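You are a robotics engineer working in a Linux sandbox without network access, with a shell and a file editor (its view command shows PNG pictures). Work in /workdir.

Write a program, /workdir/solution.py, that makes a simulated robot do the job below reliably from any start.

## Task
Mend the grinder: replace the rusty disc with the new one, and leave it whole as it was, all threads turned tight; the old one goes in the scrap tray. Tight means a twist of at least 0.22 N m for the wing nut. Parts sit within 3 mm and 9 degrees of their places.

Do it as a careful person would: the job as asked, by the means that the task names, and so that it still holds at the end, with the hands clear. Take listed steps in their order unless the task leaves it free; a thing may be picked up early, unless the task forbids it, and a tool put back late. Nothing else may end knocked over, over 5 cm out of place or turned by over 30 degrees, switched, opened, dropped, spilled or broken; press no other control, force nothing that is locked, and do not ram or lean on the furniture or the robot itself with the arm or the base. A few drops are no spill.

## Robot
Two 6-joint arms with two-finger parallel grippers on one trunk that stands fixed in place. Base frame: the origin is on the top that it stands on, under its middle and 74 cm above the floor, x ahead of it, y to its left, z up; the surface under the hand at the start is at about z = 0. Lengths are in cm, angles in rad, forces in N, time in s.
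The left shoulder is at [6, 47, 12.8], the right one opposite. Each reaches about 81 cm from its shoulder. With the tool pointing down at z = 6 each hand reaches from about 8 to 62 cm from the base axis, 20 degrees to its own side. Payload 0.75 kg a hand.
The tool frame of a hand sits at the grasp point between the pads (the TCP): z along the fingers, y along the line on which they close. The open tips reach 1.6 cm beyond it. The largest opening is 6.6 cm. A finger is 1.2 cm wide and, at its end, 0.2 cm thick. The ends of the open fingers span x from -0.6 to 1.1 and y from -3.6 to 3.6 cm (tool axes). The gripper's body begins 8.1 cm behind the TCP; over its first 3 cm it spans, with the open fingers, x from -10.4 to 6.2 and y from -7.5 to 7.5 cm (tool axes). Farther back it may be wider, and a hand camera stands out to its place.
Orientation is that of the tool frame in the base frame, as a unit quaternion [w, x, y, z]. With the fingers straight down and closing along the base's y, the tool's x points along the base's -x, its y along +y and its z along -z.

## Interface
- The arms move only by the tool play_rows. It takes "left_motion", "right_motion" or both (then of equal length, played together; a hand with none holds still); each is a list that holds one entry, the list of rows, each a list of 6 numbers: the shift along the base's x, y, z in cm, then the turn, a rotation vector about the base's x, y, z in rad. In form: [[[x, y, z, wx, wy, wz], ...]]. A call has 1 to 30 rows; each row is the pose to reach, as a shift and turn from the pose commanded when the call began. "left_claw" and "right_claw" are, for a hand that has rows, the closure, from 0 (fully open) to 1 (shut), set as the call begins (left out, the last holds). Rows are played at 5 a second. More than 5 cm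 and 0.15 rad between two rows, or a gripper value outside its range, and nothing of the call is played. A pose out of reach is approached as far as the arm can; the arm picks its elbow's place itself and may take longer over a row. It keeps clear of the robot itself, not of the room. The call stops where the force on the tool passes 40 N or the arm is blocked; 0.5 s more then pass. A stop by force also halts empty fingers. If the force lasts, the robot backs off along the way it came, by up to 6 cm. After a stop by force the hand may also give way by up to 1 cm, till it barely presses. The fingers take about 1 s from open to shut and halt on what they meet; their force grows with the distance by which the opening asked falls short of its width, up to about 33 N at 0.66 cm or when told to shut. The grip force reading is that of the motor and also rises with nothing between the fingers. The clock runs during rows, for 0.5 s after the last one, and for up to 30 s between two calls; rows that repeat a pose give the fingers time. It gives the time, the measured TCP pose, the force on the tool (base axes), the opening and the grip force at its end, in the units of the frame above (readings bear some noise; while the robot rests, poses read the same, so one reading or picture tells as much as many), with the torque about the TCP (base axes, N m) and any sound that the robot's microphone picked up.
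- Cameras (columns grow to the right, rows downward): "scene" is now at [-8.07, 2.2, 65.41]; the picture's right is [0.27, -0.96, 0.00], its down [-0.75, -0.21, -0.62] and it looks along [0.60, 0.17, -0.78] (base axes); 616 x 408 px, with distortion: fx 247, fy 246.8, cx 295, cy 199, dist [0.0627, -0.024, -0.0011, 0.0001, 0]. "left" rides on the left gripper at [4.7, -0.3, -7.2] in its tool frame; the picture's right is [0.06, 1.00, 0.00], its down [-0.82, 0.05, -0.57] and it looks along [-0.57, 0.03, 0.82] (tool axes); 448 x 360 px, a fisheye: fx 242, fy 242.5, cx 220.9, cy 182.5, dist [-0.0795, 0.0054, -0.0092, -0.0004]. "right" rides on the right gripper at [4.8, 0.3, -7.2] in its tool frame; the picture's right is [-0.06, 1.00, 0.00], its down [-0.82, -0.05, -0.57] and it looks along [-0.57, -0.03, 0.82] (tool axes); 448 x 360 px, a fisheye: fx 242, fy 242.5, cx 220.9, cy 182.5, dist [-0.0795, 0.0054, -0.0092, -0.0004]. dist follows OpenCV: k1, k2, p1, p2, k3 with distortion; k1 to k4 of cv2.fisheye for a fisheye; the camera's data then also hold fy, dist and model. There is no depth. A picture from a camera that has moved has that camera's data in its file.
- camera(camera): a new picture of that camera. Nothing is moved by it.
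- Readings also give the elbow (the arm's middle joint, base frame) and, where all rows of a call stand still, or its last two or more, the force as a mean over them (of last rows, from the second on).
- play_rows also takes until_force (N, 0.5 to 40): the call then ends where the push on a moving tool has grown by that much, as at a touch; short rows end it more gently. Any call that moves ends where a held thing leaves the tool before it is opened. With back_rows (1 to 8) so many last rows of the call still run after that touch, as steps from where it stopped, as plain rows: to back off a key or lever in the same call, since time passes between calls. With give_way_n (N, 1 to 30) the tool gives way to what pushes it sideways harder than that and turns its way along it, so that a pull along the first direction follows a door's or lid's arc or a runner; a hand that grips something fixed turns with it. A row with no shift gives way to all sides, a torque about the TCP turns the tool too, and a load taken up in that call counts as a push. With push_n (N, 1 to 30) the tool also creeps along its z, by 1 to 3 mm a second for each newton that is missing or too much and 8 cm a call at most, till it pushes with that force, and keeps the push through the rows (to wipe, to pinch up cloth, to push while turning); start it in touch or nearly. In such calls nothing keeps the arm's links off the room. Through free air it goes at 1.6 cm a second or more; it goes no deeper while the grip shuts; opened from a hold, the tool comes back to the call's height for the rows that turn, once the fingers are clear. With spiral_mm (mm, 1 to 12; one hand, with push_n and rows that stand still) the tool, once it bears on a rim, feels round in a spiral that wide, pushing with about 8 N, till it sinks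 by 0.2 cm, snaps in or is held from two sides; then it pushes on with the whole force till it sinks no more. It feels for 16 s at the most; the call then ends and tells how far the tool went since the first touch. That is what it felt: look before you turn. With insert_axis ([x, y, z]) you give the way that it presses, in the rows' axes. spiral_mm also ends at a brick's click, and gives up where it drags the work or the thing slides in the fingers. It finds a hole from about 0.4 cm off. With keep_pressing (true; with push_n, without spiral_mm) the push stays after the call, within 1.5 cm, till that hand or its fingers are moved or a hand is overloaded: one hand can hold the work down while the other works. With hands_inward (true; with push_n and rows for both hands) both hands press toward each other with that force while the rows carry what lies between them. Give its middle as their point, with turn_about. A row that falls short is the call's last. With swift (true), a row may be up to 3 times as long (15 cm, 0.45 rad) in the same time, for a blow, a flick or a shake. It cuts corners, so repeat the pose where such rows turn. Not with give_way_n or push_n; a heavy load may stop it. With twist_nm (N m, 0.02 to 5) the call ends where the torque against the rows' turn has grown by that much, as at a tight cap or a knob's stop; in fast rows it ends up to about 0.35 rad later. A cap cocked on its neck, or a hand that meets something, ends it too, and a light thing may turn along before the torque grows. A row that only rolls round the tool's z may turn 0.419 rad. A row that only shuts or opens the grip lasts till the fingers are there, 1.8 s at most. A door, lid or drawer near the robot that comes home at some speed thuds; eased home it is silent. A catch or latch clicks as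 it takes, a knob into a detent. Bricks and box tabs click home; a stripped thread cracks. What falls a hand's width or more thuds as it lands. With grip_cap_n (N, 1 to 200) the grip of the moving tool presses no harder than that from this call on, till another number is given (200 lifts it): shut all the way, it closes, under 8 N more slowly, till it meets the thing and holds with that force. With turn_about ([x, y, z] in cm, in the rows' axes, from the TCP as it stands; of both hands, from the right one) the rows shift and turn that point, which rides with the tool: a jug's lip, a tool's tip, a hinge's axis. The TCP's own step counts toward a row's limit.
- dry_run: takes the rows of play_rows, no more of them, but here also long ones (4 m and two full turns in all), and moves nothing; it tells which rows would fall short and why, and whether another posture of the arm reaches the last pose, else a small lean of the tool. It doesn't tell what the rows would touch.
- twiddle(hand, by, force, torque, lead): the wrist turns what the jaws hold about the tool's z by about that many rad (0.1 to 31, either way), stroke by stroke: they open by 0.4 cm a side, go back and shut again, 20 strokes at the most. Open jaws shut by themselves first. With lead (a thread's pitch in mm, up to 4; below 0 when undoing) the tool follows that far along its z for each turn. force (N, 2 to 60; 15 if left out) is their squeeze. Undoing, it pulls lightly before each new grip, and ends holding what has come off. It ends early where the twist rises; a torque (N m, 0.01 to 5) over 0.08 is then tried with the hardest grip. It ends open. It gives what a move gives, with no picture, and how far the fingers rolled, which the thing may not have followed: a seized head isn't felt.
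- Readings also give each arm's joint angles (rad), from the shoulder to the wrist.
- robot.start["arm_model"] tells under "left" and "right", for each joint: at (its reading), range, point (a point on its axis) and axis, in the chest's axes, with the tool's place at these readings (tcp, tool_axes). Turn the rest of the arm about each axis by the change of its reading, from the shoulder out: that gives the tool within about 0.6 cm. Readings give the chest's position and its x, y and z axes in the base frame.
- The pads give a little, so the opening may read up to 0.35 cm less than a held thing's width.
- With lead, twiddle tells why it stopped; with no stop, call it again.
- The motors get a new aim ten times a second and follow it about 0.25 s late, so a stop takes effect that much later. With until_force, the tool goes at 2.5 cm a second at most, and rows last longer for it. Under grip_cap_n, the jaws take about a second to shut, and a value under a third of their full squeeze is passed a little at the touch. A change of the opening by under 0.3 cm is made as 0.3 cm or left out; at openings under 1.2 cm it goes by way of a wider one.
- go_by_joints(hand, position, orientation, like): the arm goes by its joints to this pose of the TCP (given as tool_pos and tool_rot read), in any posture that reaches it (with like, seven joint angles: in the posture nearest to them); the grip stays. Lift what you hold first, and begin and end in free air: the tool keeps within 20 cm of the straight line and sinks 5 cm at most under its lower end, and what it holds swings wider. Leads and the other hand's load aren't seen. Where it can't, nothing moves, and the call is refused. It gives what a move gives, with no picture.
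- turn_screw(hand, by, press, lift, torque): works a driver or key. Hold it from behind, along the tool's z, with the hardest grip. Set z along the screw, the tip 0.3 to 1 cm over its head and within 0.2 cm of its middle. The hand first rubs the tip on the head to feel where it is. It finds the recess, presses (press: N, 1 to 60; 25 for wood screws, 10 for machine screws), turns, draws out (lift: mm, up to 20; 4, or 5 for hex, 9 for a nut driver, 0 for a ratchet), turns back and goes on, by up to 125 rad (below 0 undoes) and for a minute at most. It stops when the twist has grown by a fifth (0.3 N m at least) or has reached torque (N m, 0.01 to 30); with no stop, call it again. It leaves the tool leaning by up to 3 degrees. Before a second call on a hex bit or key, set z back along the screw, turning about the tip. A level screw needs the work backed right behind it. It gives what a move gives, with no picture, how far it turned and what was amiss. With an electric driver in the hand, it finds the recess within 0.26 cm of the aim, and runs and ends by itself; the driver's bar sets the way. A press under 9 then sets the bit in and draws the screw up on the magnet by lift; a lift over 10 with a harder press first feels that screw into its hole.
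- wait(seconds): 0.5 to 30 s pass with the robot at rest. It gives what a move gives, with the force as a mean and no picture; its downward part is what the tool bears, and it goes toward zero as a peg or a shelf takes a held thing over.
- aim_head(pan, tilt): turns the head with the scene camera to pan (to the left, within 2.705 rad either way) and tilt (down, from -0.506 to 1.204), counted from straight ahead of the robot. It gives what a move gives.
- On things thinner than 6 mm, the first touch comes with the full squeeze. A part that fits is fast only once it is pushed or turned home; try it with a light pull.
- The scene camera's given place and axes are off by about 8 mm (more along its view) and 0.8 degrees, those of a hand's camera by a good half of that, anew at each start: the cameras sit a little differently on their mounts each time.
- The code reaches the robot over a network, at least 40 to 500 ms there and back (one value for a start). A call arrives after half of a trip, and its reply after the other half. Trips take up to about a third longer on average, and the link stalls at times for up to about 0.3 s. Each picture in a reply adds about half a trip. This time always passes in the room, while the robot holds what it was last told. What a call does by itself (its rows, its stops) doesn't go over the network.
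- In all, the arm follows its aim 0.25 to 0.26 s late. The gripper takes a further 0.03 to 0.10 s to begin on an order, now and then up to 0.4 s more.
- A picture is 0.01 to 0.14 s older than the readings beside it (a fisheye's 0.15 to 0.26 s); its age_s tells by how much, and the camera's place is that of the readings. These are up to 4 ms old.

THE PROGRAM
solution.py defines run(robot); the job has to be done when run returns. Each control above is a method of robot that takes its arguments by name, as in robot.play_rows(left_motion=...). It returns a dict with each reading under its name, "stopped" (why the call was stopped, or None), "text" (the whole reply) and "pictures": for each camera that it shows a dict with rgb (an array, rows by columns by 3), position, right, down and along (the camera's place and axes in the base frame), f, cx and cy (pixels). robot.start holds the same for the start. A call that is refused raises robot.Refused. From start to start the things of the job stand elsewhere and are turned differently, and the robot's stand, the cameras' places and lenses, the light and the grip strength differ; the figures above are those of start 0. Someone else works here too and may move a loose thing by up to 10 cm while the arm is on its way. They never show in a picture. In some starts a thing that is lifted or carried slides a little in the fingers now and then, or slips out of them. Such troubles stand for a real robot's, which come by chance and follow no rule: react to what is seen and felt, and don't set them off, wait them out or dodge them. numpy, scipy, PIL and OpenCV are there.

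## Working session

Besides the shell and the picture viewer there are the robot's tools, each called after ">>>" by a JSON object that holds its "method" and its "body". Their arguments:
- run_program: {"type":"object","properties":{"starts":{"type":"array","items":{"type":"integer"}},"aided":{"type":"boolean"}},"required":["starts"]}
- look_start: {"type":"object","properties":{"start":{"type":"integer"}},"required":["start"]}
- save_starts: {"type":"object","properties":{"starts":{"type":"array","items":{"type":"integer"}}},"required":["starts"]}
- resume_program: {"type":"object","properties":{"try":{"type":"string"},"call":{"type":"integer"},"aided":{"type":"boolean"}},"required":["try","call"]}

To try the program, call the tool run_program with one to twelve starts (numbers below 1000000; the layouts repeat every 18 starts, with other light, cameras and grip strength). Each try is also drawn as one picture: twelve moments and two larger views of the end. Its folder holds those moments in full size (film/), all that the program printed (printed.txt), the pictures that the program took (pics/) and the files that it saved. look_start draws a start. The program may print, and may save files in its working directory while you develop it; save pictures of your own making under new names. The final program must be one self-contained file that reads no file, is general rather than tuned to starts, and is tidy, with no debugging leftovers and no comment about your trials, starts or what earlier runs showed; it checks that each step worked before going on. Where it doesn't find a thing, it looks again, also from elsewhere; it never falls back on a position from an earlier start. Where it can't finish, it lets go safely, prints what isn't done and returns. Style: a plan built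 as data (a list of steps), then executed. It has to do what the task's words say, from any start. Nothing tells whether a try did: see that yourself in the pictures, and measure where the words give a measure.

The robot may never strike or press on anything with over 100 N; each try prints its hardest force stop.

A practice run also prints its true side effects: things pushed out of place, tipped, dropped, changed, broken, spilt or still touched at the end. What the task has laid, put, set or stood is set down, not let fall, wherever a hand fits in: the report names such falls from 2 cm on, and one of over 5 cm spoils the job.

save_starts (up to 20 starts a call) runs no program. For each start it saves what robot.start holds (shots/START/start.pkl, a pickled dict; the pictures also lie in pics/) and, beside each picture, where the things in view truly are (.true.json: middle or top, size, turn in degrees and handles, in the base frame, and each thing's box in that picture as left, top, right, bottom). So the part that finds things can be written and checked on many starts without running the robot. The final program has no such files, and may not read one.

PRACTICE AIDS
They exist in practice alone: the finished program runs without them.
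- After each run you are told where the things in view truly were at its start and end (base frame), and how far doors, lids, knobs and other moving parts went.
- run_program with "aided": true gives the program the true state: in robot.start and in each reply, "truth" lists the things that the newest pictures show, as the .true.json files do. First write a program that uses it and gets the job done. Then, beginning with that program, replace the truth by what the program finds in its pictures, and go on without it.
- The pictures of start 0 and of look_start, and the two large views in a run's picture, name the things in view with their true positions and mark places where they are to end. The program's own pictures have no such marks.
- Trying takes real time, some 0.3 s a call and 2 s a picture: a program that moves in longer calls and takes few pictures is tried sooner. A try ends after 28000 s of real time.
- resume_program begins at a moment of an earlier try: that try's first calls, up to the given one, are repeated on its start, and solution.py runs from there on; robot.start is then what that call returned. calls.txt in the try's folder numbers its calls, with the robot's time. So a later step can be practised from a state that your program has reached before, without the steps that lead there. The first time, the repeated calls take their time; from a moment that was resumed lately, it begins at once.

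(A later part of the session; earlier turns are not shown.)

```bash
cd /workdir && cat src/x4.py src/dev.py; cat tools/evs.py tools/build.sh tools/lg.sh
```

```text
def hand(p, yaw): return pose(p) @ spin(yaw) @ DOWN
class Part:
    def __init__(self, name, shape, seat, period, width, tip, ahead):
        self.name, self.shape, self.seat, self.period, self.width = name, shape, seat, period, width
        self.grasp = spin(PI / 2) @ pose((ahead, 0, tip + TIP)) @ DOWN
        self.seated = True; self.place = None
class Job:
    def __init__(self, robot):
        self.link = Link(robot); self.belief = Belief(); self.belief.rough = pose((22.8, 1, 0))
        self.arms = {s: Arm(self.link, self.belief, s) for s in ('left', 'right')}
        self.parts = {p.name: p for p in (Part('rusty disc', DISC, up(12.2), PI / 2, 2.68, 1.0, 0.3), Part('brass collar', COLLAR, up(14.2), PI / 6, 2.7, 0.35, 0.3),
            Part('red yoke', YOKE, up(15.3), PI, 2.2, 0.3, 0.3), Part('left nut', NUT, pose((0, STUD_Y, 16.3)), PI, 1.3, 0.35, 0.05), Part('right nut', NUT, pose((0, -STUD_Y, 16.3)), PI, 1.3, 0.35, 0.05))}
    def grinder_shape(self): return Shape.joined([(FRAME, pose())] + [(p.shape, p.seat) for p in self.parts.values() if p.seated])
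    def travel(self, arm, goal, within=None, roll=None):
        now = arm.tool()
        if norm(gap(now, goal)[:2]) > 1.5:
            top = 23
            if now[2, 3] < top - 1: arm.move(up(top - now[2, 3]) @ now)
            arm.move(up(max(top - goal[2, 3], 0)) @ goal, roll=roll); roll = None
        arm.move(goal, within, roll=roll)
    def park(self, side):
        arm = self.arms[side]; self.travel(arm, hand((22, 28 * arm.sign, 26), 0), roll=1)
    def calibrate(self, side):
        A = self.arms[side]; s = A.sign
        for p, yaw in (((-3.8, 3 * s, 25), 0), ((-0.8, 7 * s, 24), -1.4 * s), ((-1.8, 6 * s, 22), 0.6 * s)):
            A.move(self.belief.grinder() @ hand(p, yaw))
            v = A.look(); A.check_mount(v); A.check_place(v, self.grinder_shape())
    def reach_for(self, arm, part, yaw, opening):
        def goal(): return self.belief.grinder() @ part.seat @ spin(yaw) @ part.grasp
        arm.grip(opening); self.belief.unsettle(0.1)
        self.travel(arm, up(3) @ goal()); arm.check_place(arm.look(), self.grinder_shape())
        arm.move(up(1.2) @ goal(), 0.15, 1); arm.check_place(arm.look(), self.grinder_shape())
        arm.move(goal(), 0.12, 0.5)
        return goal()
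    def unscrew(self, side):
        A, part = self.arms[side], self.parts[side + ' nut']
        g = self.reach_for(A, part, PI if side == 'right' else 0, 5); log(A.joints())
        if A.joints()[5] * A.sign > -0.2: A.roll(-PI, 0.4); g = g @ spin(PI)
        for k in range(22):
            A.grip(0, 30); A.roll(PI, twist_nm=0.4)
            if self.link.last['stopped']: raise Trouble('twist')
            z0 = A.tool()[2, 3]
            if k >= 11:
                A.bear(-0.5)
                if A.tool()[2, 3] - z0 > 0.15: break
                A.bear(0)
            log('STROKE', k, truth('wing nut'), truth('masa grinder'))
            A.grip(5); A.roll(-PI, 0.4)
            g = up(0.05) @ g
            if A.off(g) > 0.25: A.move(g, 0.15, 0.5)
        A.move(up(2) @ A.tool(), speed=0.5); A.look(); part.seated = False
    def lift(self, side, name):
        A, part = self.arms[side], self.parts[name]
        g = self.reach_for(A, part, 0 if side == 'right' else PI, part.width + 1.6)
        assert A.grip(0, 30) > 1; A.look()
        A.glide(up(3.5) @ A.tool(), 0.4, free=False); A.look(); part.seated = False; log(truth(name))
    def put(self, side, name, x, y, z=0):
        A, part = self.arms[side], self.parts[name]
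        part.place = pose((x, y, z)) @ spin(-PI / 2); g = part.place @ part.grasp
        self.travel(A, up(1.5) @ g, roll=1); A.look()
        A.glide(up(-0.6) @ g, 0.25, free=False, until_force=5); log('touch', A.tool()[2, 3] - g[2, 3])
        A.bear(0); A.look(); A.grip(min(part.width + 2, 6)); A.look()
        for h, yaw in ((2, 0), (4, 0), (4, 0.8), (4, -0.8), (10, 0)):
            A.move(up(h) @ g @ spin(yaw)); A.look()
        log(truth(name if 'nut' not in name else 'wing nut'))
    def photos(self, side):
        A = self.arms[side]; s = A.sign; A.grip(6.6)
        for p, yaw in (((0, 0, 20), 0), ((0, 0, 18), 0), ((0, 0, 20), -1.57 * s), ((0, 0, 18), -1.57 * s), ((0, 0, 21), 0.8 * s), ((-4, 2 * s, 21), 0)):
            self.travel(A, self.belief.grinder() @ hand(p, yaw)); A.check_place(A.look(), self.grinder_shape())
    def new_photos(self):
        A = self.arms['right']; c, yaw, tilt = truth('new disc')[0]
        for h, yaw in ((20, 0), (10, 0), (6, 0), (6, 1.2), (6, -1.2)):
            self.travel(A, hand(np.array(c) + [0, 0, h], yaw)); A.look()
RESUME = '/workdir/runs/017_start0/cp_098.pkl'
def run(robot):
    job, done = restore(robot, RESUME) if RESUME else (Job(robot), -1)
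    plan = [('park', 'left'), ('calibrate', 'right'), ('unscrew', 'right'), ('put', 'right', 'right nut', 12, -17), ('park', 'right'),
            ('calibrate', 'left'), ('unscrew', 'left'), ('put', 'left', 'left nut', 12, 17), ('lift', 'left', 'red yoke'), ('put', 'left', 'red yoke', 12, 31), ('park', 'left'),
            ('photos', 'right'), ('lift', 'right', 'brass collar'), ('put', 'right', 'brass collar', 12, -25), ('photos', 'right'), ('park', 'right'),
            ('lift', 'left', 'rusty disc'), ('put', 'left', 'rusty disc', 28.2, 25.4, 0.4), ('park', 'left'), ('photos', 'right'), ('new_photos',), ('park', 'right')]
    for k, (name, *a) in enumerate(plan):
        if k > done:
            log('>>>', name, a); getattr(job, name)(*a); checkpoint(job, k)
    job.link.call('camera', camera='scene')


# ================= development only =================
import pickle, time as _time, os
np.set_printoptions(precision=2, suppress=True, linewidth=220)
_LOG = open('log.txt', 'w'); _EV = []; _STATE = {'n': 0, 'pic': 0, 'truth': None}
def log(*a): print(*a, file=_LOG, flush=True)
def f2(v): return '[' + ' '.join('%.2f' % x for x in np.ravel(v)) + ']'
def fpose(T): return f2(T[:3, 3]) + ' lean %.1f hd %.0f' % (np.degrees(lean(T)) if T[2, 2] > 0 else 180 - np.degrees(lean(T)), np.degrees(heading(T)))
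def truth(name):
    t = _STATE['truth'] or []
    t = t['things'] if isinstance(t, dict) else t
    return [(x['centre'], x['yaw'], x['tilt']) for x in t if x['name'] == name]
_call = Link.call
def _logged(self, name, **a):
    r = _call(self, name, **a); _STATE['n'] += 1
    if 'truth' in r: _STATE['truth'] = r['truth']
    if name == 'camera':
        _STATE['pic'] = _STATE['n']; _EV.append(dict(kind='pic', n=_STATE['n'], pic=r['pictures'][a['camera']], cam=a['camera'], truth=r.get('truth'), last={k: v for k, v in self.last.items() if k not in ('pictures', 'text', 'truth', 'arm_model')}))
        log('#%d camera %s' % (_STATE['n'], a['camera']))
    else:
        side = 'left' if 'left_motion' in a or a.get('hand') == 'left' else 'right'
        opts = {k: (round(v, 2) if isinstance(v, float) else v) for k, v in a.items() if 'motion' not in k}
        rows = a.get(side + '_motion', [[[0] * 6]])[0]
        extra = {k: v for k, v in r.items() if not k.startswith(('left_', 'right_', 'chest', 'head', 'stopped', 'stops')) and 'allow' not in k and k not in ('truth', 'text', 'pictures', 'time_s')}
        arm = _STATE.get(side)
        log('#%d t%.0f %s %s n%d %s %s ->' % (_STATE['n'], r.get('time_s', 0), name[:4], side[0], len(rows), f2(rows[-1]), opts or ''), fpose(arm.tool()) if arm else '',
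            'F', f2(r.get(side + '_mean force', r[side + '_contact_force'])), 'Tz', r[side + '_ft_torque'][2], 'op', r[side + '_opening'], 'gf', r[side + '_finger_force'], r['stopped'] or '', extra or '')
    return r
Link.call = _logged
_ainit = Arm.__init__
def _arm_init(self, link, belief, side):
    _ainit(self, link, belief, side); _STATE[side] = self
Arm.__init__ = _arm_init
_search = search
def _name(shape): return next((k for k, v in globals().items() if v is shape), 'fingers' if not shape.solids else 'joined')
def search(view, shape, guess, cov, *a, **k):
    f = _search(view, shape, guess, cov, *a, **k)
    log('   fit %s score %.2f n %d strain %.1f step %s sd %s' % (_name(shape), f.score, f.count, f.strain, f2(step_between(guess, f.T) * [1, 1, 1, 57, 57, 57]), f2(np.sqrt(np.diag(f.cov)) * [1, 1, 1, 57, 57, 57])), fpose(view.T @ f.T) if shape.solids else '')
    _EV.append(dict(kind='fit', n=_STATE['pic'], name=_name(shape), T=f.T, guess=guess, cov=cov, score=f.score, camT=view.T, shape=(shape.solids, shape.marks, shape.covers), hiding=[((s.solids, s.marks, s.covers), T) for s, T in view.hiding]))
    return f
_upd = Belief.update
def _update(self, model, fit):
    ok = _upd(self, model, fit)
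    if not ok: log('   UPDATE REJECTED')
    return ok
Belief.update = _update
def checkpoint(job, k):
    robot, job.link.robot = job.link.robot, None
    last = job.link.last; job.link.last = {a: v for a, v in last.items() if a != 'pictures'}
    pickle.dump((k, _dump(job)), open('cp_%03d.pkl' % _STATE['n'], 'wb')); job.link.robot, job.link.last = robot, last
    log('=== checkpoint after step', k, 'call', _STATE['n'])
import io, types
class _P(pickle.Pickler):
    def persistent_id(self, o):
        if isinstance(o, (type, types.FunctionType, Shape)):
            if isinstance(o, Shape):
                n = _name(o)
                return n if n in globals() else None
            if globals().get(o.__name__) is o and o.__module__ == __name__: return o.__name__
class _U(pickle.Unpickler):
    def persistent_load(self, n): return globals()[n]
def _dump(o):
    f = io.BytesIO(); _P(f).dump(o); return f.getvalue()
def restore(robot, path):
    k, data = pickle.load(open(path, 'rb')); job = _U(io.BytesIO(data)).load(); job.link.robot = robot
    _STATE['n'] = int(path[-7:-4])
    for a in job.arms.values(): _STATE[a.side] = a
    return job, k
_run = run
def run(robot):
    _STATE['truth'] = robot.start.get('truth'); t = _time.process_time()
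    for k, p in robot.start.get('pictures', {}).items(): _EV.append(dict(kind='pic', n=0, pic=p, cam=k))
    try: _run(robot)
    finally:
        log('cpu', _time.process_time() - t)
        if 'left' in _STATE:
            b = _STATE['left'].belief; log('belief', f2(b.x[:20] * np.r_[[57] * 6, 1e4, 1e4, 1, 1, 1, 57, 57, 57, 1, 1, 1, 57, 57, 57]), f2(b.x[20:40] * np.r_[[57] * 6, 1e4, 1e4, 1, 1, 1, 57, 57, 57, 1, 1, 1, 57, 57, 57]), fpose(b.grinder()))
        pickle.dump(_EV, open('events.pkl', 'wb'))
import pickle, sys, cv2, numpy as np
sys.path.insert(0,'/workdir/tools')
import glob
def load(run): return pickle.load(open(glob.glob(f'/workdir/runs/{run}*/events.pkl')[0],'rb'))
def pics(ev): return {e['n']:e for e in ev if e['kind']=='pic' and e['n']>0}
if __name__=='__main__':
    from mont import mont
    P=pics(load(sys.argv[1])); cols,scale=int(sys.argv[2]),float(sys.argv[3]); a=sys.argv[4:]; crop=None
    if a and ',' in a[0]: crop=list(map(int,a[0].split(','))); a=a[1:]
    if not a: print(list(P)); sys.exit()
    ns=[n for x in a for n in ([int(x)] if '-' not in x else [m for m in P if int(x.split('-')[0])<=m<=int(x.split('-')[1])])]
    ims=[]
    for n in ns:
        im=P[n]['pic']['rgb'][...,::-1].copy()
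        if crop: im=im[crop[1]:crop[3],crop[0]:crop[2]]
        im=cv2.resize(im,None,fx=scale,fy=scale,interpolation=cv2.INTER_CUBIC); cv2.putText(im,str(n),(3,14),0,.5,(0,255,255)); ims.append(im)
    mont(ims,'/workdir/view/a.png',cols)
#!/bin/bash
# build.sh main.py [dev]
cd /workdir; cat src/a_geometry.py src/b_shapes.py src/b2_parts.py src/c_vision.py src/d_arm.py > tools/core.py
cat tools/core.py "$@" > solution.py; python3 -c "import ast;ast.parse(open('solution.py').read())"
#!/bin/bash
# lg.sh run [from] [to]
f=$(ls -d /workdir/runs/$1*/ | head -1)log.txt
sed -n "${2:-1},${3:-\$}p" $f | sed -E "s/'grip_cap_n': /cap/; s/'(right|left)_claw'/claw/; s/play ([lr]) n([0-9]+) \[[^]]*\]/\1 n\2/; s/ \{'stopped in row.*//; s/; the commanded pose.*//; s/ +/ /g" | cut -c1-${W:-220}
```

View /workdir/start0/pics/000_scene.png

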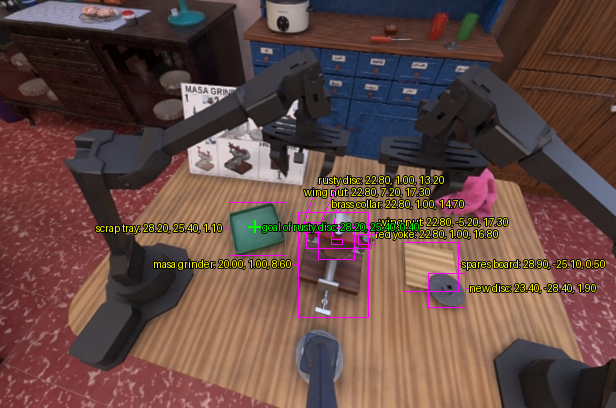

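```bash
cd /workdir && python3 tools/evs.py 018 4 1 273-295 300-309; W=200 tools/lg.sh 018 | tail -170 | head -120; cat tools/common.py tools/mont.py tools/zoom.py
```

```text
#231 t477 r n6 -> [19.00 -1.11 21.00] lean 0.2 hd -1 F [-0.60 -0.50 -1.60] Tz 0.02 op 6.59 gf 0.1 
#232 camera right
 fit joined score 0.65 n 819 strain 1.2 step [0.07 -0.06 0.04 -0.00 -0.00 -0.17] sd [0.02 0.02 0.02 0.08 0.07 0.07] [22.96 0.70 0.01] lean 0.1 hd -1
=== checkpoint after step 11 call 232
>>> lift ['right', 'brass collar']
#233 t479 r n1 {cap200, claw: 0.35} -> [19.03 -1.08 20.98] lean 0.2 hd -1 F [0.43 1.06 -0.18] Tz 0.01 op 4.29 gf 0.0 
#234 t481 r n6 -> [19.00 -1.25 23.30] lean 0.3 hd -1 F [-1.40 -3.30 -2.10] Tz -0.01 op 4.29 gf 0.1 
#235 t486 r n22 -> [22.93 0.98 23.24] lean 0.3 hd 90 F [-0.80 -3.50 -0.70] Tz 0.04 op 4.29 gf 0.1 
#236 t488 r n7 -> [22.92 1.10 18.36] lean 0.8 hd 89 F [-0.10 -3.00 -2.70] Tz -0.02 op 4.29 gf 0.1 
#237 camera right
 fit joined score 0.65 n 829 strain 0.4 step [-0.03 0.07 0.06 0.06 -0.02 -0.12] sd [0.01 0.02 0.01 0.08 0.05 0.06] [22.91 0.84 0.02] lean 0.1 hd -1
#238 t491 r n6 -> [22.94 1.23 17.39] lean 0.5 hd 90 F [-0.40 0.50 -2.10] Tz 0.01 op 4.29 gf 0.1 
#239 t493 r n5 -> [22.96 1.10 17.38] lean 0.2 hd 89 F [0.50 0.40 0.70] Tz 0.03 op 4.29 gf 0.0 
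#240 camera right
 fit joined score 0.65 n 844 strain 0.1 step [-0.01 -0.00 -0.02 -0.01 0.04 -0.02] sd [0.01 0.02 0.01 0.07 0.05 0.05] [22.94 0.82 -0.06] lean 0.1 hd -1
#241 t496 r n7 -> [23.06 1.18 16.29] lean 0.3 hd 90 F [1.60 4.40 1.60] Tz 0.03 op 4.29 gf 0.0 
#242 t497 r n5 -> [22.98 1.02 15.99] lean 0.2 hd 89 F [-0.50 -0.50 -0.90] Tz 0.05 op 4.29 gf 0.1 
#243 t499 r n5 -> [23.08 1.22 16.27] lean 0.4 hd 89 F [3.20 6.20 1.50] Tz -0.01 op 4.29 gf 0.1 
#244 t501 r n5 -> [22.96 1.07 16.25] lean 0.2 hd 90 F [-1.20 -3.50 -2.60] Tz 0.01 op 4.29 gf 0.0 
#245 t503 r n5 -> [23.03 1.11 16.14] lean 0.1 hd 89 F [1.50 1.80 0.60] Tz 0.01 op 4.29 gf 0.1 
#246 t504 r n1 {cap30, claw: 1.0} -> [23.03 1.11 16.15] lean 0.2 hd 89 F [0.65 1.99 0.45] Tz -0.02 op 2.59 gf 33.1 
#247 camera right
#248 t508 r n13 -> [23.09 1.04 19.83] lean 0.4 hd 89 F [0.20 0.80 0.20] Tz 0.0 op 2.59 gf 33.6 
#249 camera right
[([23.1, 0.9, 18.4], -90.0, 0)]
=== checkpoint after step 12 call 249
>>> put ['right', 'brass collar', 12, -25]
#250 t510 r n7 -> [23.03 0.81 23.44] lean 0.8 hd 89 F [-2.00 -4.40 -2.10] Tz 0.0 op 2.59 gf 32.6 
#251 t516 r n22 -> [12.35 -24.62 23.85] lean 0.6 hd 0 F [-0.90 -1.40 -2.00] Tz -0.05 op 2.56 gf 32.9 
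#252 t519 r n14 -> [12.48 -24.42 3.42] lean 0.3 hd 0 F [-0.10 -0.10 -1.70] Tz -0.01 op 2.56 gf 33.0 
#253 camera right
#254 t522 r n13 {'until_force': 5} -> [12.31 -24.91 2.05] lean 0.4 hd -0 F [-1.00 -2.70 -0.50] Tz -0.01 op 2.56 gf 32.9 stopped in row 9 (right hand): the force on the tool changed by as much as was a
touch 0.09832244793374256
#255 t524 r n5 -> [12.24 -25.01 2.09] lean 0.6 hd -1 F [0.07 -0.66 0.61] Tz -0.03 op 2.56 gf 32.6 
#256 camera right
#257 t526 r n1 {cap200, claw: 0.29} -> [12.19 -25.01 2.09] lean 0.6 hd -1 F [-0.05 -0.53 0.40] Tz 0.01 op 4.64 gf 0.1 
#258 camera right
#259 t528 r n6 -> [12.21 -25.29 3.99] lean 0.4 hd -1 F [-1.50 -1.50 0.90] Tz 0.02 op 4.64 gf 0.1 
#260 camera right
#261 t530 r n6 -> [12.32 -24.93 5.99] lean 0.2 hd -0 F [0.70 0.10 0.20] Tz 0.0 op 4.64 gf 0.1 
#262 camera right
#263 t534 r n13 -> [12.24 -25.29 5.66] lean 1.1 hd -46 F [0.80 0.80 -1.50] Tz 0.01 op 4.64 gf 0.0 
#264 camera right
#265 t540 r n21 -> [12.31 -24.67 6.19] lean 1.9 hd 46 F [0.20 0.70 -0.90] Tz -0.05 op 4.64 gf 0.0 
#266 camera right
#267 t544 r n13 -> [12.34 -25.23 12.11] lean 0.1 hd -0 F [0.40 0.30 1.60] Tz -0.01 op 4.64 gf 0.0 
#268 camera right
[([12.0, -25.0, 0.5], -172.0, 0)]
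=== checkpoint after step 13 call 268
>>> photos ['right']
#269 t545 r n1 {cap200, claw: 0.0} -> [12.32 -25.25 12.08] lean 0.2 hd -0 F [0.37 1.00 0.63] Tz -0.01 op 6.56 gf 0.0 
#270 t548 r n10 -> [12.26 -25.49 22.97] lean 0.4 hd -0 F [-0.90 -0.80 -0.60] Tz -0.02 op 6.56 gf 0.1 
#271 t552 r n17 -> [23.02 0.60 21.91] lean 1.1 hd -0 F [0.40 0.50 0.90] Tz 0.01 op 6.56 gf 0.0 
#272 t554 r n7 -> [22.96 0.76 18.58] lean 2.1 hd -1 F [1.20 4.00 0.60] Tz 0.03 op 6.56 gf 0.0 
#273 camera right
 fit joined score 0.61 n 749 strain 1.1 step [0.02 -0.08 0.00 0.02 0.16 -0.03] sd [0.02 0.01 0.01 0.08 0.07 0.06] [22.97 0.75 -0.04] lean 0.2 hd -1
#274 t557 r n6 -> [22.93 0.78 17.65] lean 0.4 hd -0 F [-0.50 -2.10 -2.50] Tz 0.01 op 6.56 gf 0.1 
#275 camera right
 fit joined score 0.61 n 770 strain 0.9 step [-0.03 0.01 -0.01 -0.01 0.16 0.01] sd [0.02 0.01 0.01 0.07 0.07 0.05] [22.94 0.80 -0.06] lean 0.2 hd -1
#276 t562 r n21 -> [23.07 0.92 19.60] lean 1.7 hd 89 F [3.20 8.90 2.40] Tz 0.01 op 6.56 gf 0.1 
#277 camera right
 fit joined score 0.61 n 785 strain 0.2 step [0.01 0.02 -0.00 -0.03 0.06 0.01] sd [0.01 0.02 0.01 0.09 0.06 0.06] [22.98 0.81 -0.05] lean 0.1 hd -0
#278 t565 r n6 -> [22.92 0.94 17.52] lean 0.6 hd 90 F [0.40 3.40 -0.70] Tz 0.01 op 6.56 gf 0.2 
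#279 camera right
 fit joined score 0.60 n 816 strain 0.3 step [-0.04 -0.02 -0.01 -0.05 0.05 -0.01] sd [0.01 0.02 0.01 0.09 0.05 0.05] [22.94 0.78 -0.06] lean 0.1 hd -1
#280 t572 r n29 -> [23.02 0.59 21.02] lean 2.5 hd -46 F [-1.70 -4.60 -2.80] Tz 0.0 op 6.56 gf 0.1 
#281 camera right
 fit joined score 0.60 n 777 strain 0.9 step [0.01 -0.05 -0.05 0.01 -0.07 -0.14] sd [0.01 0.02 0.02 0.09 0.07 0.06] [22.99 0.75 -0.09] lean 0.0 hd -1
#282 t575 r n6 -> [22.72 0.68 22.73] lean 3.3 hd -46 F [1.60 2.70 0.60] Tz -0.02 op 6.56 gf 0.2 
#283 t578 r n13 -> [18.86 -0.81 22.84] lean 0.9 hd -0 F [1.30 5.80 2.80] Tz 0.01 op 6.56 gf 0.1 
#284 t580 r n7 -> [18.99 -0.95 21.30] lean 0.4 hd -1 F [0.50 0.10 -0.20] Tz -0.01 op 6.56 gf 0.1 
#285 camera right
 fit joined score 0.61 n 777 strain 0.6 step [0.06 -0.00 0.06 0.04 0.00 -0.02] sd [0.02 0.02 0.02 0.08 0.08 0.08] [23.01 0.78 0.01] lean 0.1 hd -1
=== checkpoint after step 14 call 285
>>> park ['right']
#286 t583 r n6 -> [18.95 -1.04 23.27] lean 0.7 hd -1 F [1.40 2.50 2.40] Tz 0.01 op 6.56 gf 0.0 
#287 t587 r n16 -> [22.29 -28.11 27.01] lean 1.0 hd 0 F [-0.60 -0.50 -0.40] Tz -0.04 op 6.56 gf 0.0 
#288 t589 r n5 -> [22.20 -27.79 26.21] lean 0.8 hd -0 F [0.20 -0.30 0.00] Tz 0.02 op 6.56 gf 0.0 
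=== checkpoint after step 15 call 288
>>> lift ['left', 'rusty disc']
#289 t590 l n1 {cap200, claw: 0.35} -> [21.98 28.19 26.11] lean 0.4 hd -1 F [-0.42 0.54 -0.16] Tz -0.01 op 4.16 gf 0.1 
#290 t594 l n18 -> [22.55 0.50 22.36] lean 1.1 hd -91 F [0.70 -1.70 1.50] Tz -0.04 op 4.16 gf 0.0 
#291 t596 l n7 -> [23.02 0.64 16.42] lean 1.0 hd -90 F [-1.80 1.30 -1.60] Tz -0.02 op 4.16 gf 0.1 
#292 camera left
 fit joined score 0.60 n 860 strain 0.4 step [-0.08 0.01 0.01 0.09 -0.01 0.50] sd [0.01 0.02 0.01 0.08 0.05 0.05] [22.89 0.79 -0.04] lean 0.2 hd 0
#293 t599 l n6 -> [22.92 0.58 15.34] lean 1.0 hd -90 F [1.90 -3.90 0.50] Tz 0.02 op 4.16 gf 0.1 
#294 t601 l n5 -> [22.99 0.52 15.79] lean 0.2 hd -90 F [-1.30 0.40 -1.30] Tz -0.06 op 4.16 gf 0.0 
#295 camera left
 fit joined score 0.60 n 870 strain 0.4 step [-0.00 0.02 0.00 0.09 -0.05 0.03] sd [0.01 0.02 0.01 0.08 0.05 0.05] [22.92 0.79 -0.04] lean 0.1 hd -0
#296 t604 l n7 -> [22.94 0.59 14.66] lean 0.2 hd -90 F [-0.30 0.60 -0.80] Tz -0.05 op 4.16 gf 0.1 
#297 t606 l n5 -> [23.08 0.23 14.95] lean 0.7 hd -90 F [1.40 -4.30 1.40] Tz 0.01 op 4.16 gf 0.2 
#298 t607 l n5 -> [22.95 0.55 14.83] lean 0.2 hd -90 F [-0.60 0.60 -0.90] Tz -0.01 op 4.16 gf 0.0 
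#299 t608 l n1 {cap30, claw: 1.0} -> [23.08 0.61 14.84] lean 0.1 hd -90 F [0.10 0.41 -0.06] Tz 0.01 op 2.72 gf 32.9 
#300 camera left
#301 t612 l n13 -> [22.99 0.81 17.88] lean 0.8 hd -90 F [-0.20 -1.40 -1.60] Tz 0.0 op 2.72 gf 33.0 
#302 camera left
[([22.9, 1.1, 16.2], -90.0, 0)]
=== checkpoint after step 16 call 302
>>> put ['left', 'rusty disc', 28.2, 25.4, 0.4]
#303 t615 l n8 -> [22.87 1.27 22.67] lean 1.3 hd -91 F [0.70 -2.10 -1.30] Tz 0.04 op 2.72 gf 33.0 
#304 t620 l n18 -> [28.79 25.16 23.76] lean 1.9 hd 0 F [0.50 -1.10 -2.10] Tz 0.01 op 2.72 gf 32.6 
#305 t623 l n13 -> [29.05 25.04 4.72] lean 1.3 hd -0 F [0.40 -0.90 -2.60] Tz 0.0 op 2.72 gf 32.9 
#306 camera left
#307 t626 l n14 {'until_force': 5} -> [28.99 24.83 2.93] lean 0.1 hd 0 F [-1.50 1.50 -0.90] Tz 0.04 op 2.72 gf 33.1 stopped in row 11 (left hand): the force on the tool changed by as much as was asked
touch -0.06509881133369211
#308 t628 l n5 -> [29.32 24.56 3.24] lean 0.1 hd 0 F [-2.73 3.07 -2.52] Tz -0.03 op 2.72 gf 32.8 
#309 camera left
#310 t630 l n1 {cap200, claw: 0.29} -> [29.36 24.51 3.27] lean 0.2 hd 1 F [-2.19 2.45 -1.18] Tz -0.01 op 4.74 gf 0.0 
#311 camera left
#312 t632 l n6 -> [28.73 25.01 5.32] lean 0.2 hd 0 F [-0.90 1.80 0.00] Tz 0.01 op 4.74 gf 0.0 
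#313 camera left
#314 t635 l n6 -> [28.66 25.38 7.21] lean 0.4 hd 0 F [-0.60 0.20 -2.00] Tz -0.02 op 4.74 gf 0.2 
#315 camera left
#316 t639 l n14 -> [28.59 25.32 6.94] lean 1.5 hd -46 F [0.20 -0.30 -0.70] Tz 0.01 op 4.74 gf 0.1 
#317 camera left
#318 t644 l n21 -> [28.42 25.37 6.98] lean 2.6 hd 46 F [-0.30 -0.10 -2.30] Tz -0.02 op 4.74 gf 0.1 
#319 camera left
#320 t648 l n13 -> [28.18 25.34 13.22] lean 0.3 hd -1 F [-1.00 0.60 -0.80] Tz 0.0 op 4.74 gf 0.2 
#321 camera left
[([29.1, 24.7, 1.4], 1.0, 0)]
import numpy as np, cv2, json, pickle, time
from scipy.spatial.transform import Rotation as Rot
def quat2R(q): return Rot.from_quat([q[1],q[2],q[3],q[0]]).as_matrix()
def R2quat(R):
    q=Rot.from_matrix(R).as_quat(); return [float(q[3]),float(q[0]),float(q[1]),float(q[2])]
DOWN=np.array([[-1,0,0],[0,1,0],[0,0,-1.]])
def Rz(a): return Rot.from_rotvec([0,0,a]).as_matrix()
def Ry(a): return Rot.from_rotvec([0,a,0]).as_matrix()
def Rx(a): return Rot.from_rotvec([a,0,0]).as_matrix()
class Arm:
    def __init__(s,robot,side):
        s.r=robot; s.side=side
        s.p=np.array(robot.start[side+'_tool_pos']); s.R=quat2R(robot.start[side+'_tool_rot'])
        s.last=robot.start
    def go(s,p=None,R=None,claw=None,step=3.0,rs=0.12,hold=1,**kw):
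        p=s.p if p is None else np.array(p,float); R=s.R if R is None else R
        while True:
            d=p-s.p; w=Rot.from_matrix(R@s.R.T).as_rotvec()
            n=max(1,int(np.ceil(max(np.linalg.norm(d)/step,np.linalg.norm(w)/rs))))
            m=min(n,30-hold)
            rows=[list(map(float,np.r_[d*(i+1)/n,w*(i+1)/n])) for i in range(m)]
            rows+= [rows[-1]]*hold if m==n else []
            a={s.side+'_motion':[rows]}
            if claw is not None: a[s.side+'_claw']=claw
            o=s.r.play_rows(**a,**kw); s.last=o
            s.p=s.p+d*m/n; s.R=Rot.from_rotvec(w*m/n).as_matrix()@s.R
            if m==n or o['stopped']: break
        s.show(o); return o
    def show(s,o):
        h=s.side
        e=Rot.from_matrix(quat2R(o[h+'_tool_rot'])@s.R.T).as_rotvec()
        print(h,'t',o['time_s'],'cmd',np.round(s.p,2),'pos',o[h+'_tool_pos'],'rerr',np.round(np.degrees(e),1),'F',o[h+'_contact_force'],'T',o[h+'_ft_torque'],'open',o[h+'_opening'],'gf',o[h+'_finger_force'],'stop',o['stopped'],'pics',list(o.get('pictures',{})))
import sys,cv2,numpy as np
def mont(files,out,cols=3,scale=1.0,crop=None):
    ims=[]
    for f in files:
        im=cv2.imread(f) if isinstance(f,str) else f
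        if crop: im=im[crop[1]:crop[3],crop[0]:crop[2]]
        im=cv2.resize(im,None,fx=scale,fy=scale,interpolation=cv2.INTER_CUBIC)
        if isinstance(f,str): cv2.putText(im,f.split('/')[-1][:-4],(3,14),0,0.5,(0,255,255),1)
        ims.append(im)
    h=max(i.shape[0] for i in ims); w=max(i.shape[1] for i in ims)
    ims=[cv2.copyMakeBorder(i,0,h-i.shape[0],0,w-i.shape[1],0) for i in ims]
    cols=min(cols,len(ims))
    while len(ims)%cols: ims.append(np.zeros_like(ims[0]))
    cv2.imwrite(out,np.vstack([np.hstack(ims[i:i+cols]) for i in range(0,len(ims),cols)]))
if __name__=='__main__':
    out,cols,scale=sys.argv[1:4]; fs=sys.argv[4:]; crop=None
    if ',' in fs[0]: crop=list(map(int,fs[0].split(','))); fs=fs[1:]
    mont(fs,out,int(cols),float(scale),crop)
import cv2,numpy as np
def zoom(rgb,x0,y0,x1,y1,S=4,g=20,gam=0.75):
    im=(255*(rgb[y0:y1,x0:x1,::-1]/255.)**gam).astype(np.uint8)
    im=cv2.resize(im,None,fx=S,fy=S,interpolation=cv2.INTER_CUBIC)
    for x in range((x0//g+1)*g,x1,g):
        X=int((x-x0+.5)*S); cv2.putText(im,str(x),(X-12,12),0,0.4,(0,255,255),1)
        for y in range((y0//g+1)*g,y1,g):
            Y=int((y-y0+.5)*S); cv2.drawMarker(im,(X,Y),(0,255,0),cv2.MARKER_CROSS,5)
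    for y in range((y0//g+1)*g,y1,g): cv2.putText(im,str(y),(0,int((y-y0+.5)*S)+4),0,0.4,(0,255,255),1)
    return im
```

View /workdir/view/a.png

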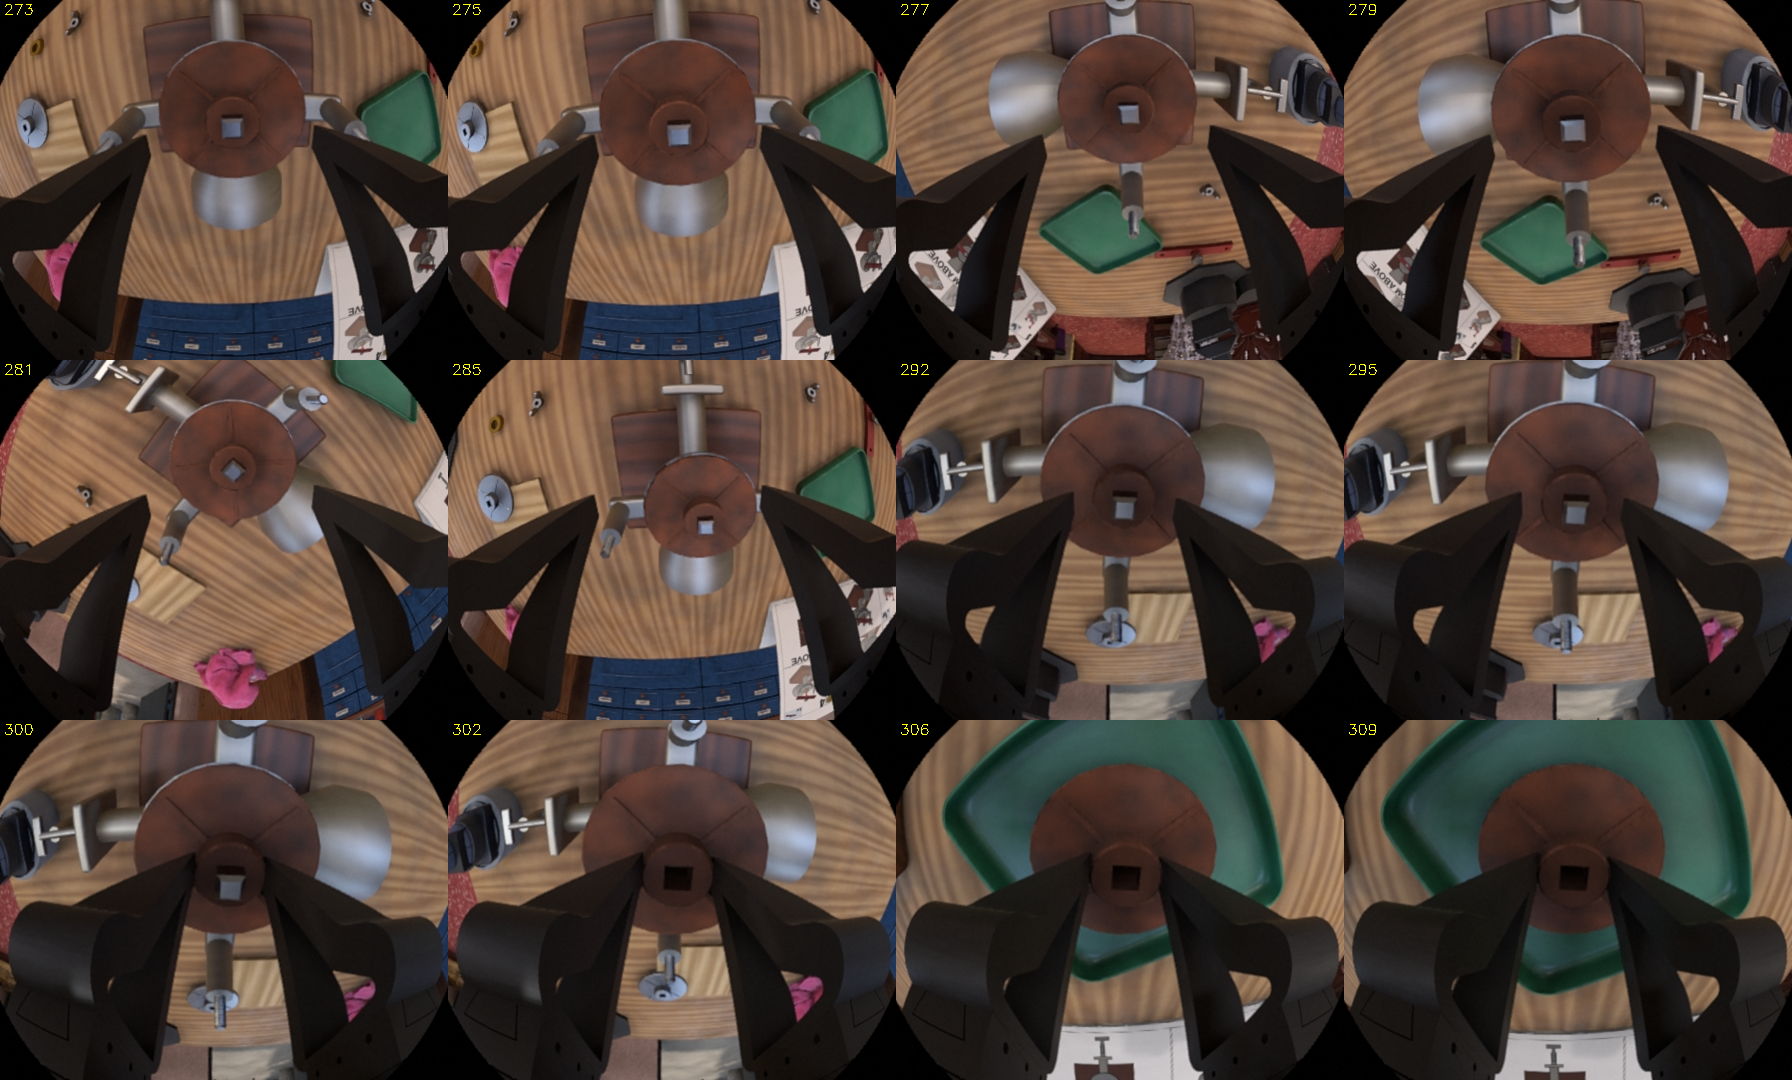

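```bash
cd /workdir && python3 tools/evs.py 018 4 2.2 130,20,330,200 328-352 && cp view/a.png view/b.png; python3 tools/evs.py 018 4 2.2 130,20,330,200 220-240 247 258-268;  W=200 tools/lg.sh 018 | tail -48
```

```text
#322 t651 l n9 -> [27.98 25.54 23.06] lean 0.3 hd -1 F [-1.40 -0.20 0.60] Tz -0.03 op 4.74 gf 0.0 
#323 t653 l n8 -> [21.97 27.89 26.30] lean 0.5 hd 0 F [0.70 -0.50 2.20] Tz 0.01 op 4.74 gf 0.0 
#324 t655 l n5 -> [22.02 28.02 26.03] lean 0.4 hd -0 F [-0.70 0.90 0.30] Tz -0.05 op 4.74 gf 0.0 
=== checkpoint after step 18 call 324
>>> photos ['right']
#325 t656 r n1 {cap200, claw: 0.0} -> [22.20 -27.76 26.09] lean 0.4 hd -0 F [-0.24 -0.35 -0.01] Tz 0.01 op 6.56 gf 0.1 
#326 t660 r n17 -> [22.42 0.73 22.00] lean 0.9 hd 0 F [-0.50 -1.10 0.00] Tz -0.01 op 6.56 gf 0.0 
#327 t663 r n7 -> [23.10 0.60 18.61] lean 2.0 hd -0 F [-1.10 -4.60 -1.80] Tz -0.01 op 6.56 gf 0.0 
#328 camera right
 fit joined score 0.59 n 680 strain 2.4 step [0.01 -0.02 0.03 0.03 0.11 -0.45] sd [0.02 0.01 0.01 0.08 0.07 0.06] [22.94 0.75 -0.02] lean 0.2 hd -0
#329 t665 r n6 -> [22.94 0.84 17.99] lean 0.2 hd -0 F [-1.50 -4.40 -3.50] Tz 0.01 op 6.56 gf 0.2 
#330 camera right
 fit joined score 0.57 n 693 strain 0.6 step [-0.00 0.02 0.02 -0.02 0.07 -0.09] sd [0.02 0.01 0.01 0.08 0.07 0.05] [22.92 0.78 -0.02] lean 0.2 hd -0
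#331 t671 r n21 -> [23.06 0.96 19.43] lean 1.4 hd 90 F [0.90 2.90 -0.60] Tz -0.02 op 6.56 gf 0.1 
#332 camera right
 fit joined score 0.65 n 720 strain 1.5 step [0.05 0.03 -0.02 0.09 -0.13 -0.20] sd [0.01 0.02 0.01 0.10 0.06 0.06] [22.99 0.80 -0.06] lean 0.2 hd -1
#333 t673 r n6 -> [23.00 0.91 17.49] lean 0.5 hd 90 F [2.80 8.10 1.50] Tz 0.02 op 6.56 gf 0.1 
#334 camera right
 fit joined score 0.64 n 745 strain 0.6 step [-0.00 0.04 0.02 0.12 -0.04 -0.04] sd [0.01 0.02 0.01 0.10 0.06 0.05] [22.93 0.81 -0.02] lean 0.2 hd -0
#335 t680 r n29 -> [22.88 0.67 21.03] lean 2.4 hd -46 F [2.60 6.30 2.20] Tz -0.01 op 6.56 gf 0.0 
#336 camera right
 fit joined score 0.62 n 721 strain 1.3 step [0.06 -0.05 -0.05 -0.04 -0.06 -0.20] sd [0.01 0.02 0.02 0.09 0.07 0.06] [22.99 0.72 -0.09] lean 0.0 hd -1
#337 t683 r n6 -> [22.52 0.62 23.14] lean 3.3 hd -46 F [2.90 5.60 3.90] Tz -0.04 op 6.56 gf 0.1 
#338 t687 r n13 -> [18.78 -0.91 23.07] lean 1.2 hd -1 F [0.60 1.30 0.50] Tz -0.02 op 6.56 gf 0.0 
#339 t689 r n7 -> [19.09 -0.96 21.29] lean 0.2 hd -0 F [0.90 0.20 -0.80] Tz 0.0 op 6.56 gf 0.1 
#340 camera right
 fit joined score 0.61 n 673 strain 0.3 step [0.02 -0.02 0.01 0.04 0.01 -0.09] sd [0.02 0.02 0.02 0.09 0.08 0.08] [22.94 0.74 -0.04] lean 0.2 hd -1
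=== checkpoint after step 19 call 340
>>> new_photos []
#341 t691 r n6 -> [19.16 -0.89 23.52] lean 0.9 hd -0 F [0.40 2.60 1.10] Tz 0.02 op 6.56 gf 0.0 
#342 t695 r n16 -> [23.86 -28.33 24.00] lean 1.2 hd -0 F [0.50 0.20 1.40] Tz 0.01 op 6.56 gf 0.0 
#343 t697 r n6 -> [23.61 -28.19 22.29] lean 0.7 hd 0 F [-0.70 -0.10 0.60] Tz 0.04 op 6.56 gf 0.1 
#344 camera right
#345 t700 r n10 -> [23.54 -28.32 11.68] lean 0.5 hd 0 F [0.90 0.40 -0.90] Tz 0.0 op 6.56 gf 0.1 
#346 camera right
#347 t703 r n7 -> [23.49 -28.38 7.81] lean 0.1 hd -0 F [1.80 1.40 -0.40] Tz 0.0 op 6.56 gf 0.1 
#348 camera right
#349 t708 r n17 -> [23.55 -28.29 8.06] lean 1.7 hd 69 F [2.30 2.80 0.10] Tz 0.03 op 6.56 gf 0.0 
#350 camera right
#351 t715 r n29 -> [23.30 -28.46 7.69] lean 3.1 hd -69 F [2.20 2.10 -1.40] Tz 0.01 op 6.56 gf 0.0 
#352 camera right
=== checkpoint after step 20 call 352
>>> park ['right']
#353 t720 r n18 -> [21.43 -28.36 25.96] lean 0.4 hd 1 F [1.20 1.20 -2.10] Tz -0.01 op 6.56 gf 0.1 
=== checkpoint after step 21 call 353
#354 camera scene
cpu 7.716072062
belief [-0.02 0.71 -0.52 0.09 0.62 0.03 0.26 -0.22 -0.41 0.22 0.01 -0.03 0.56 0.36 0.00 -0.00 -0.00 -0.00 0.00 -0.00] [0.90 0.47 -0.21 -2.95 0.11 1.24 0.26 0.00 -0.34 0.18 0.72 -0.09 -0.36 0.35 -0.00 
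```

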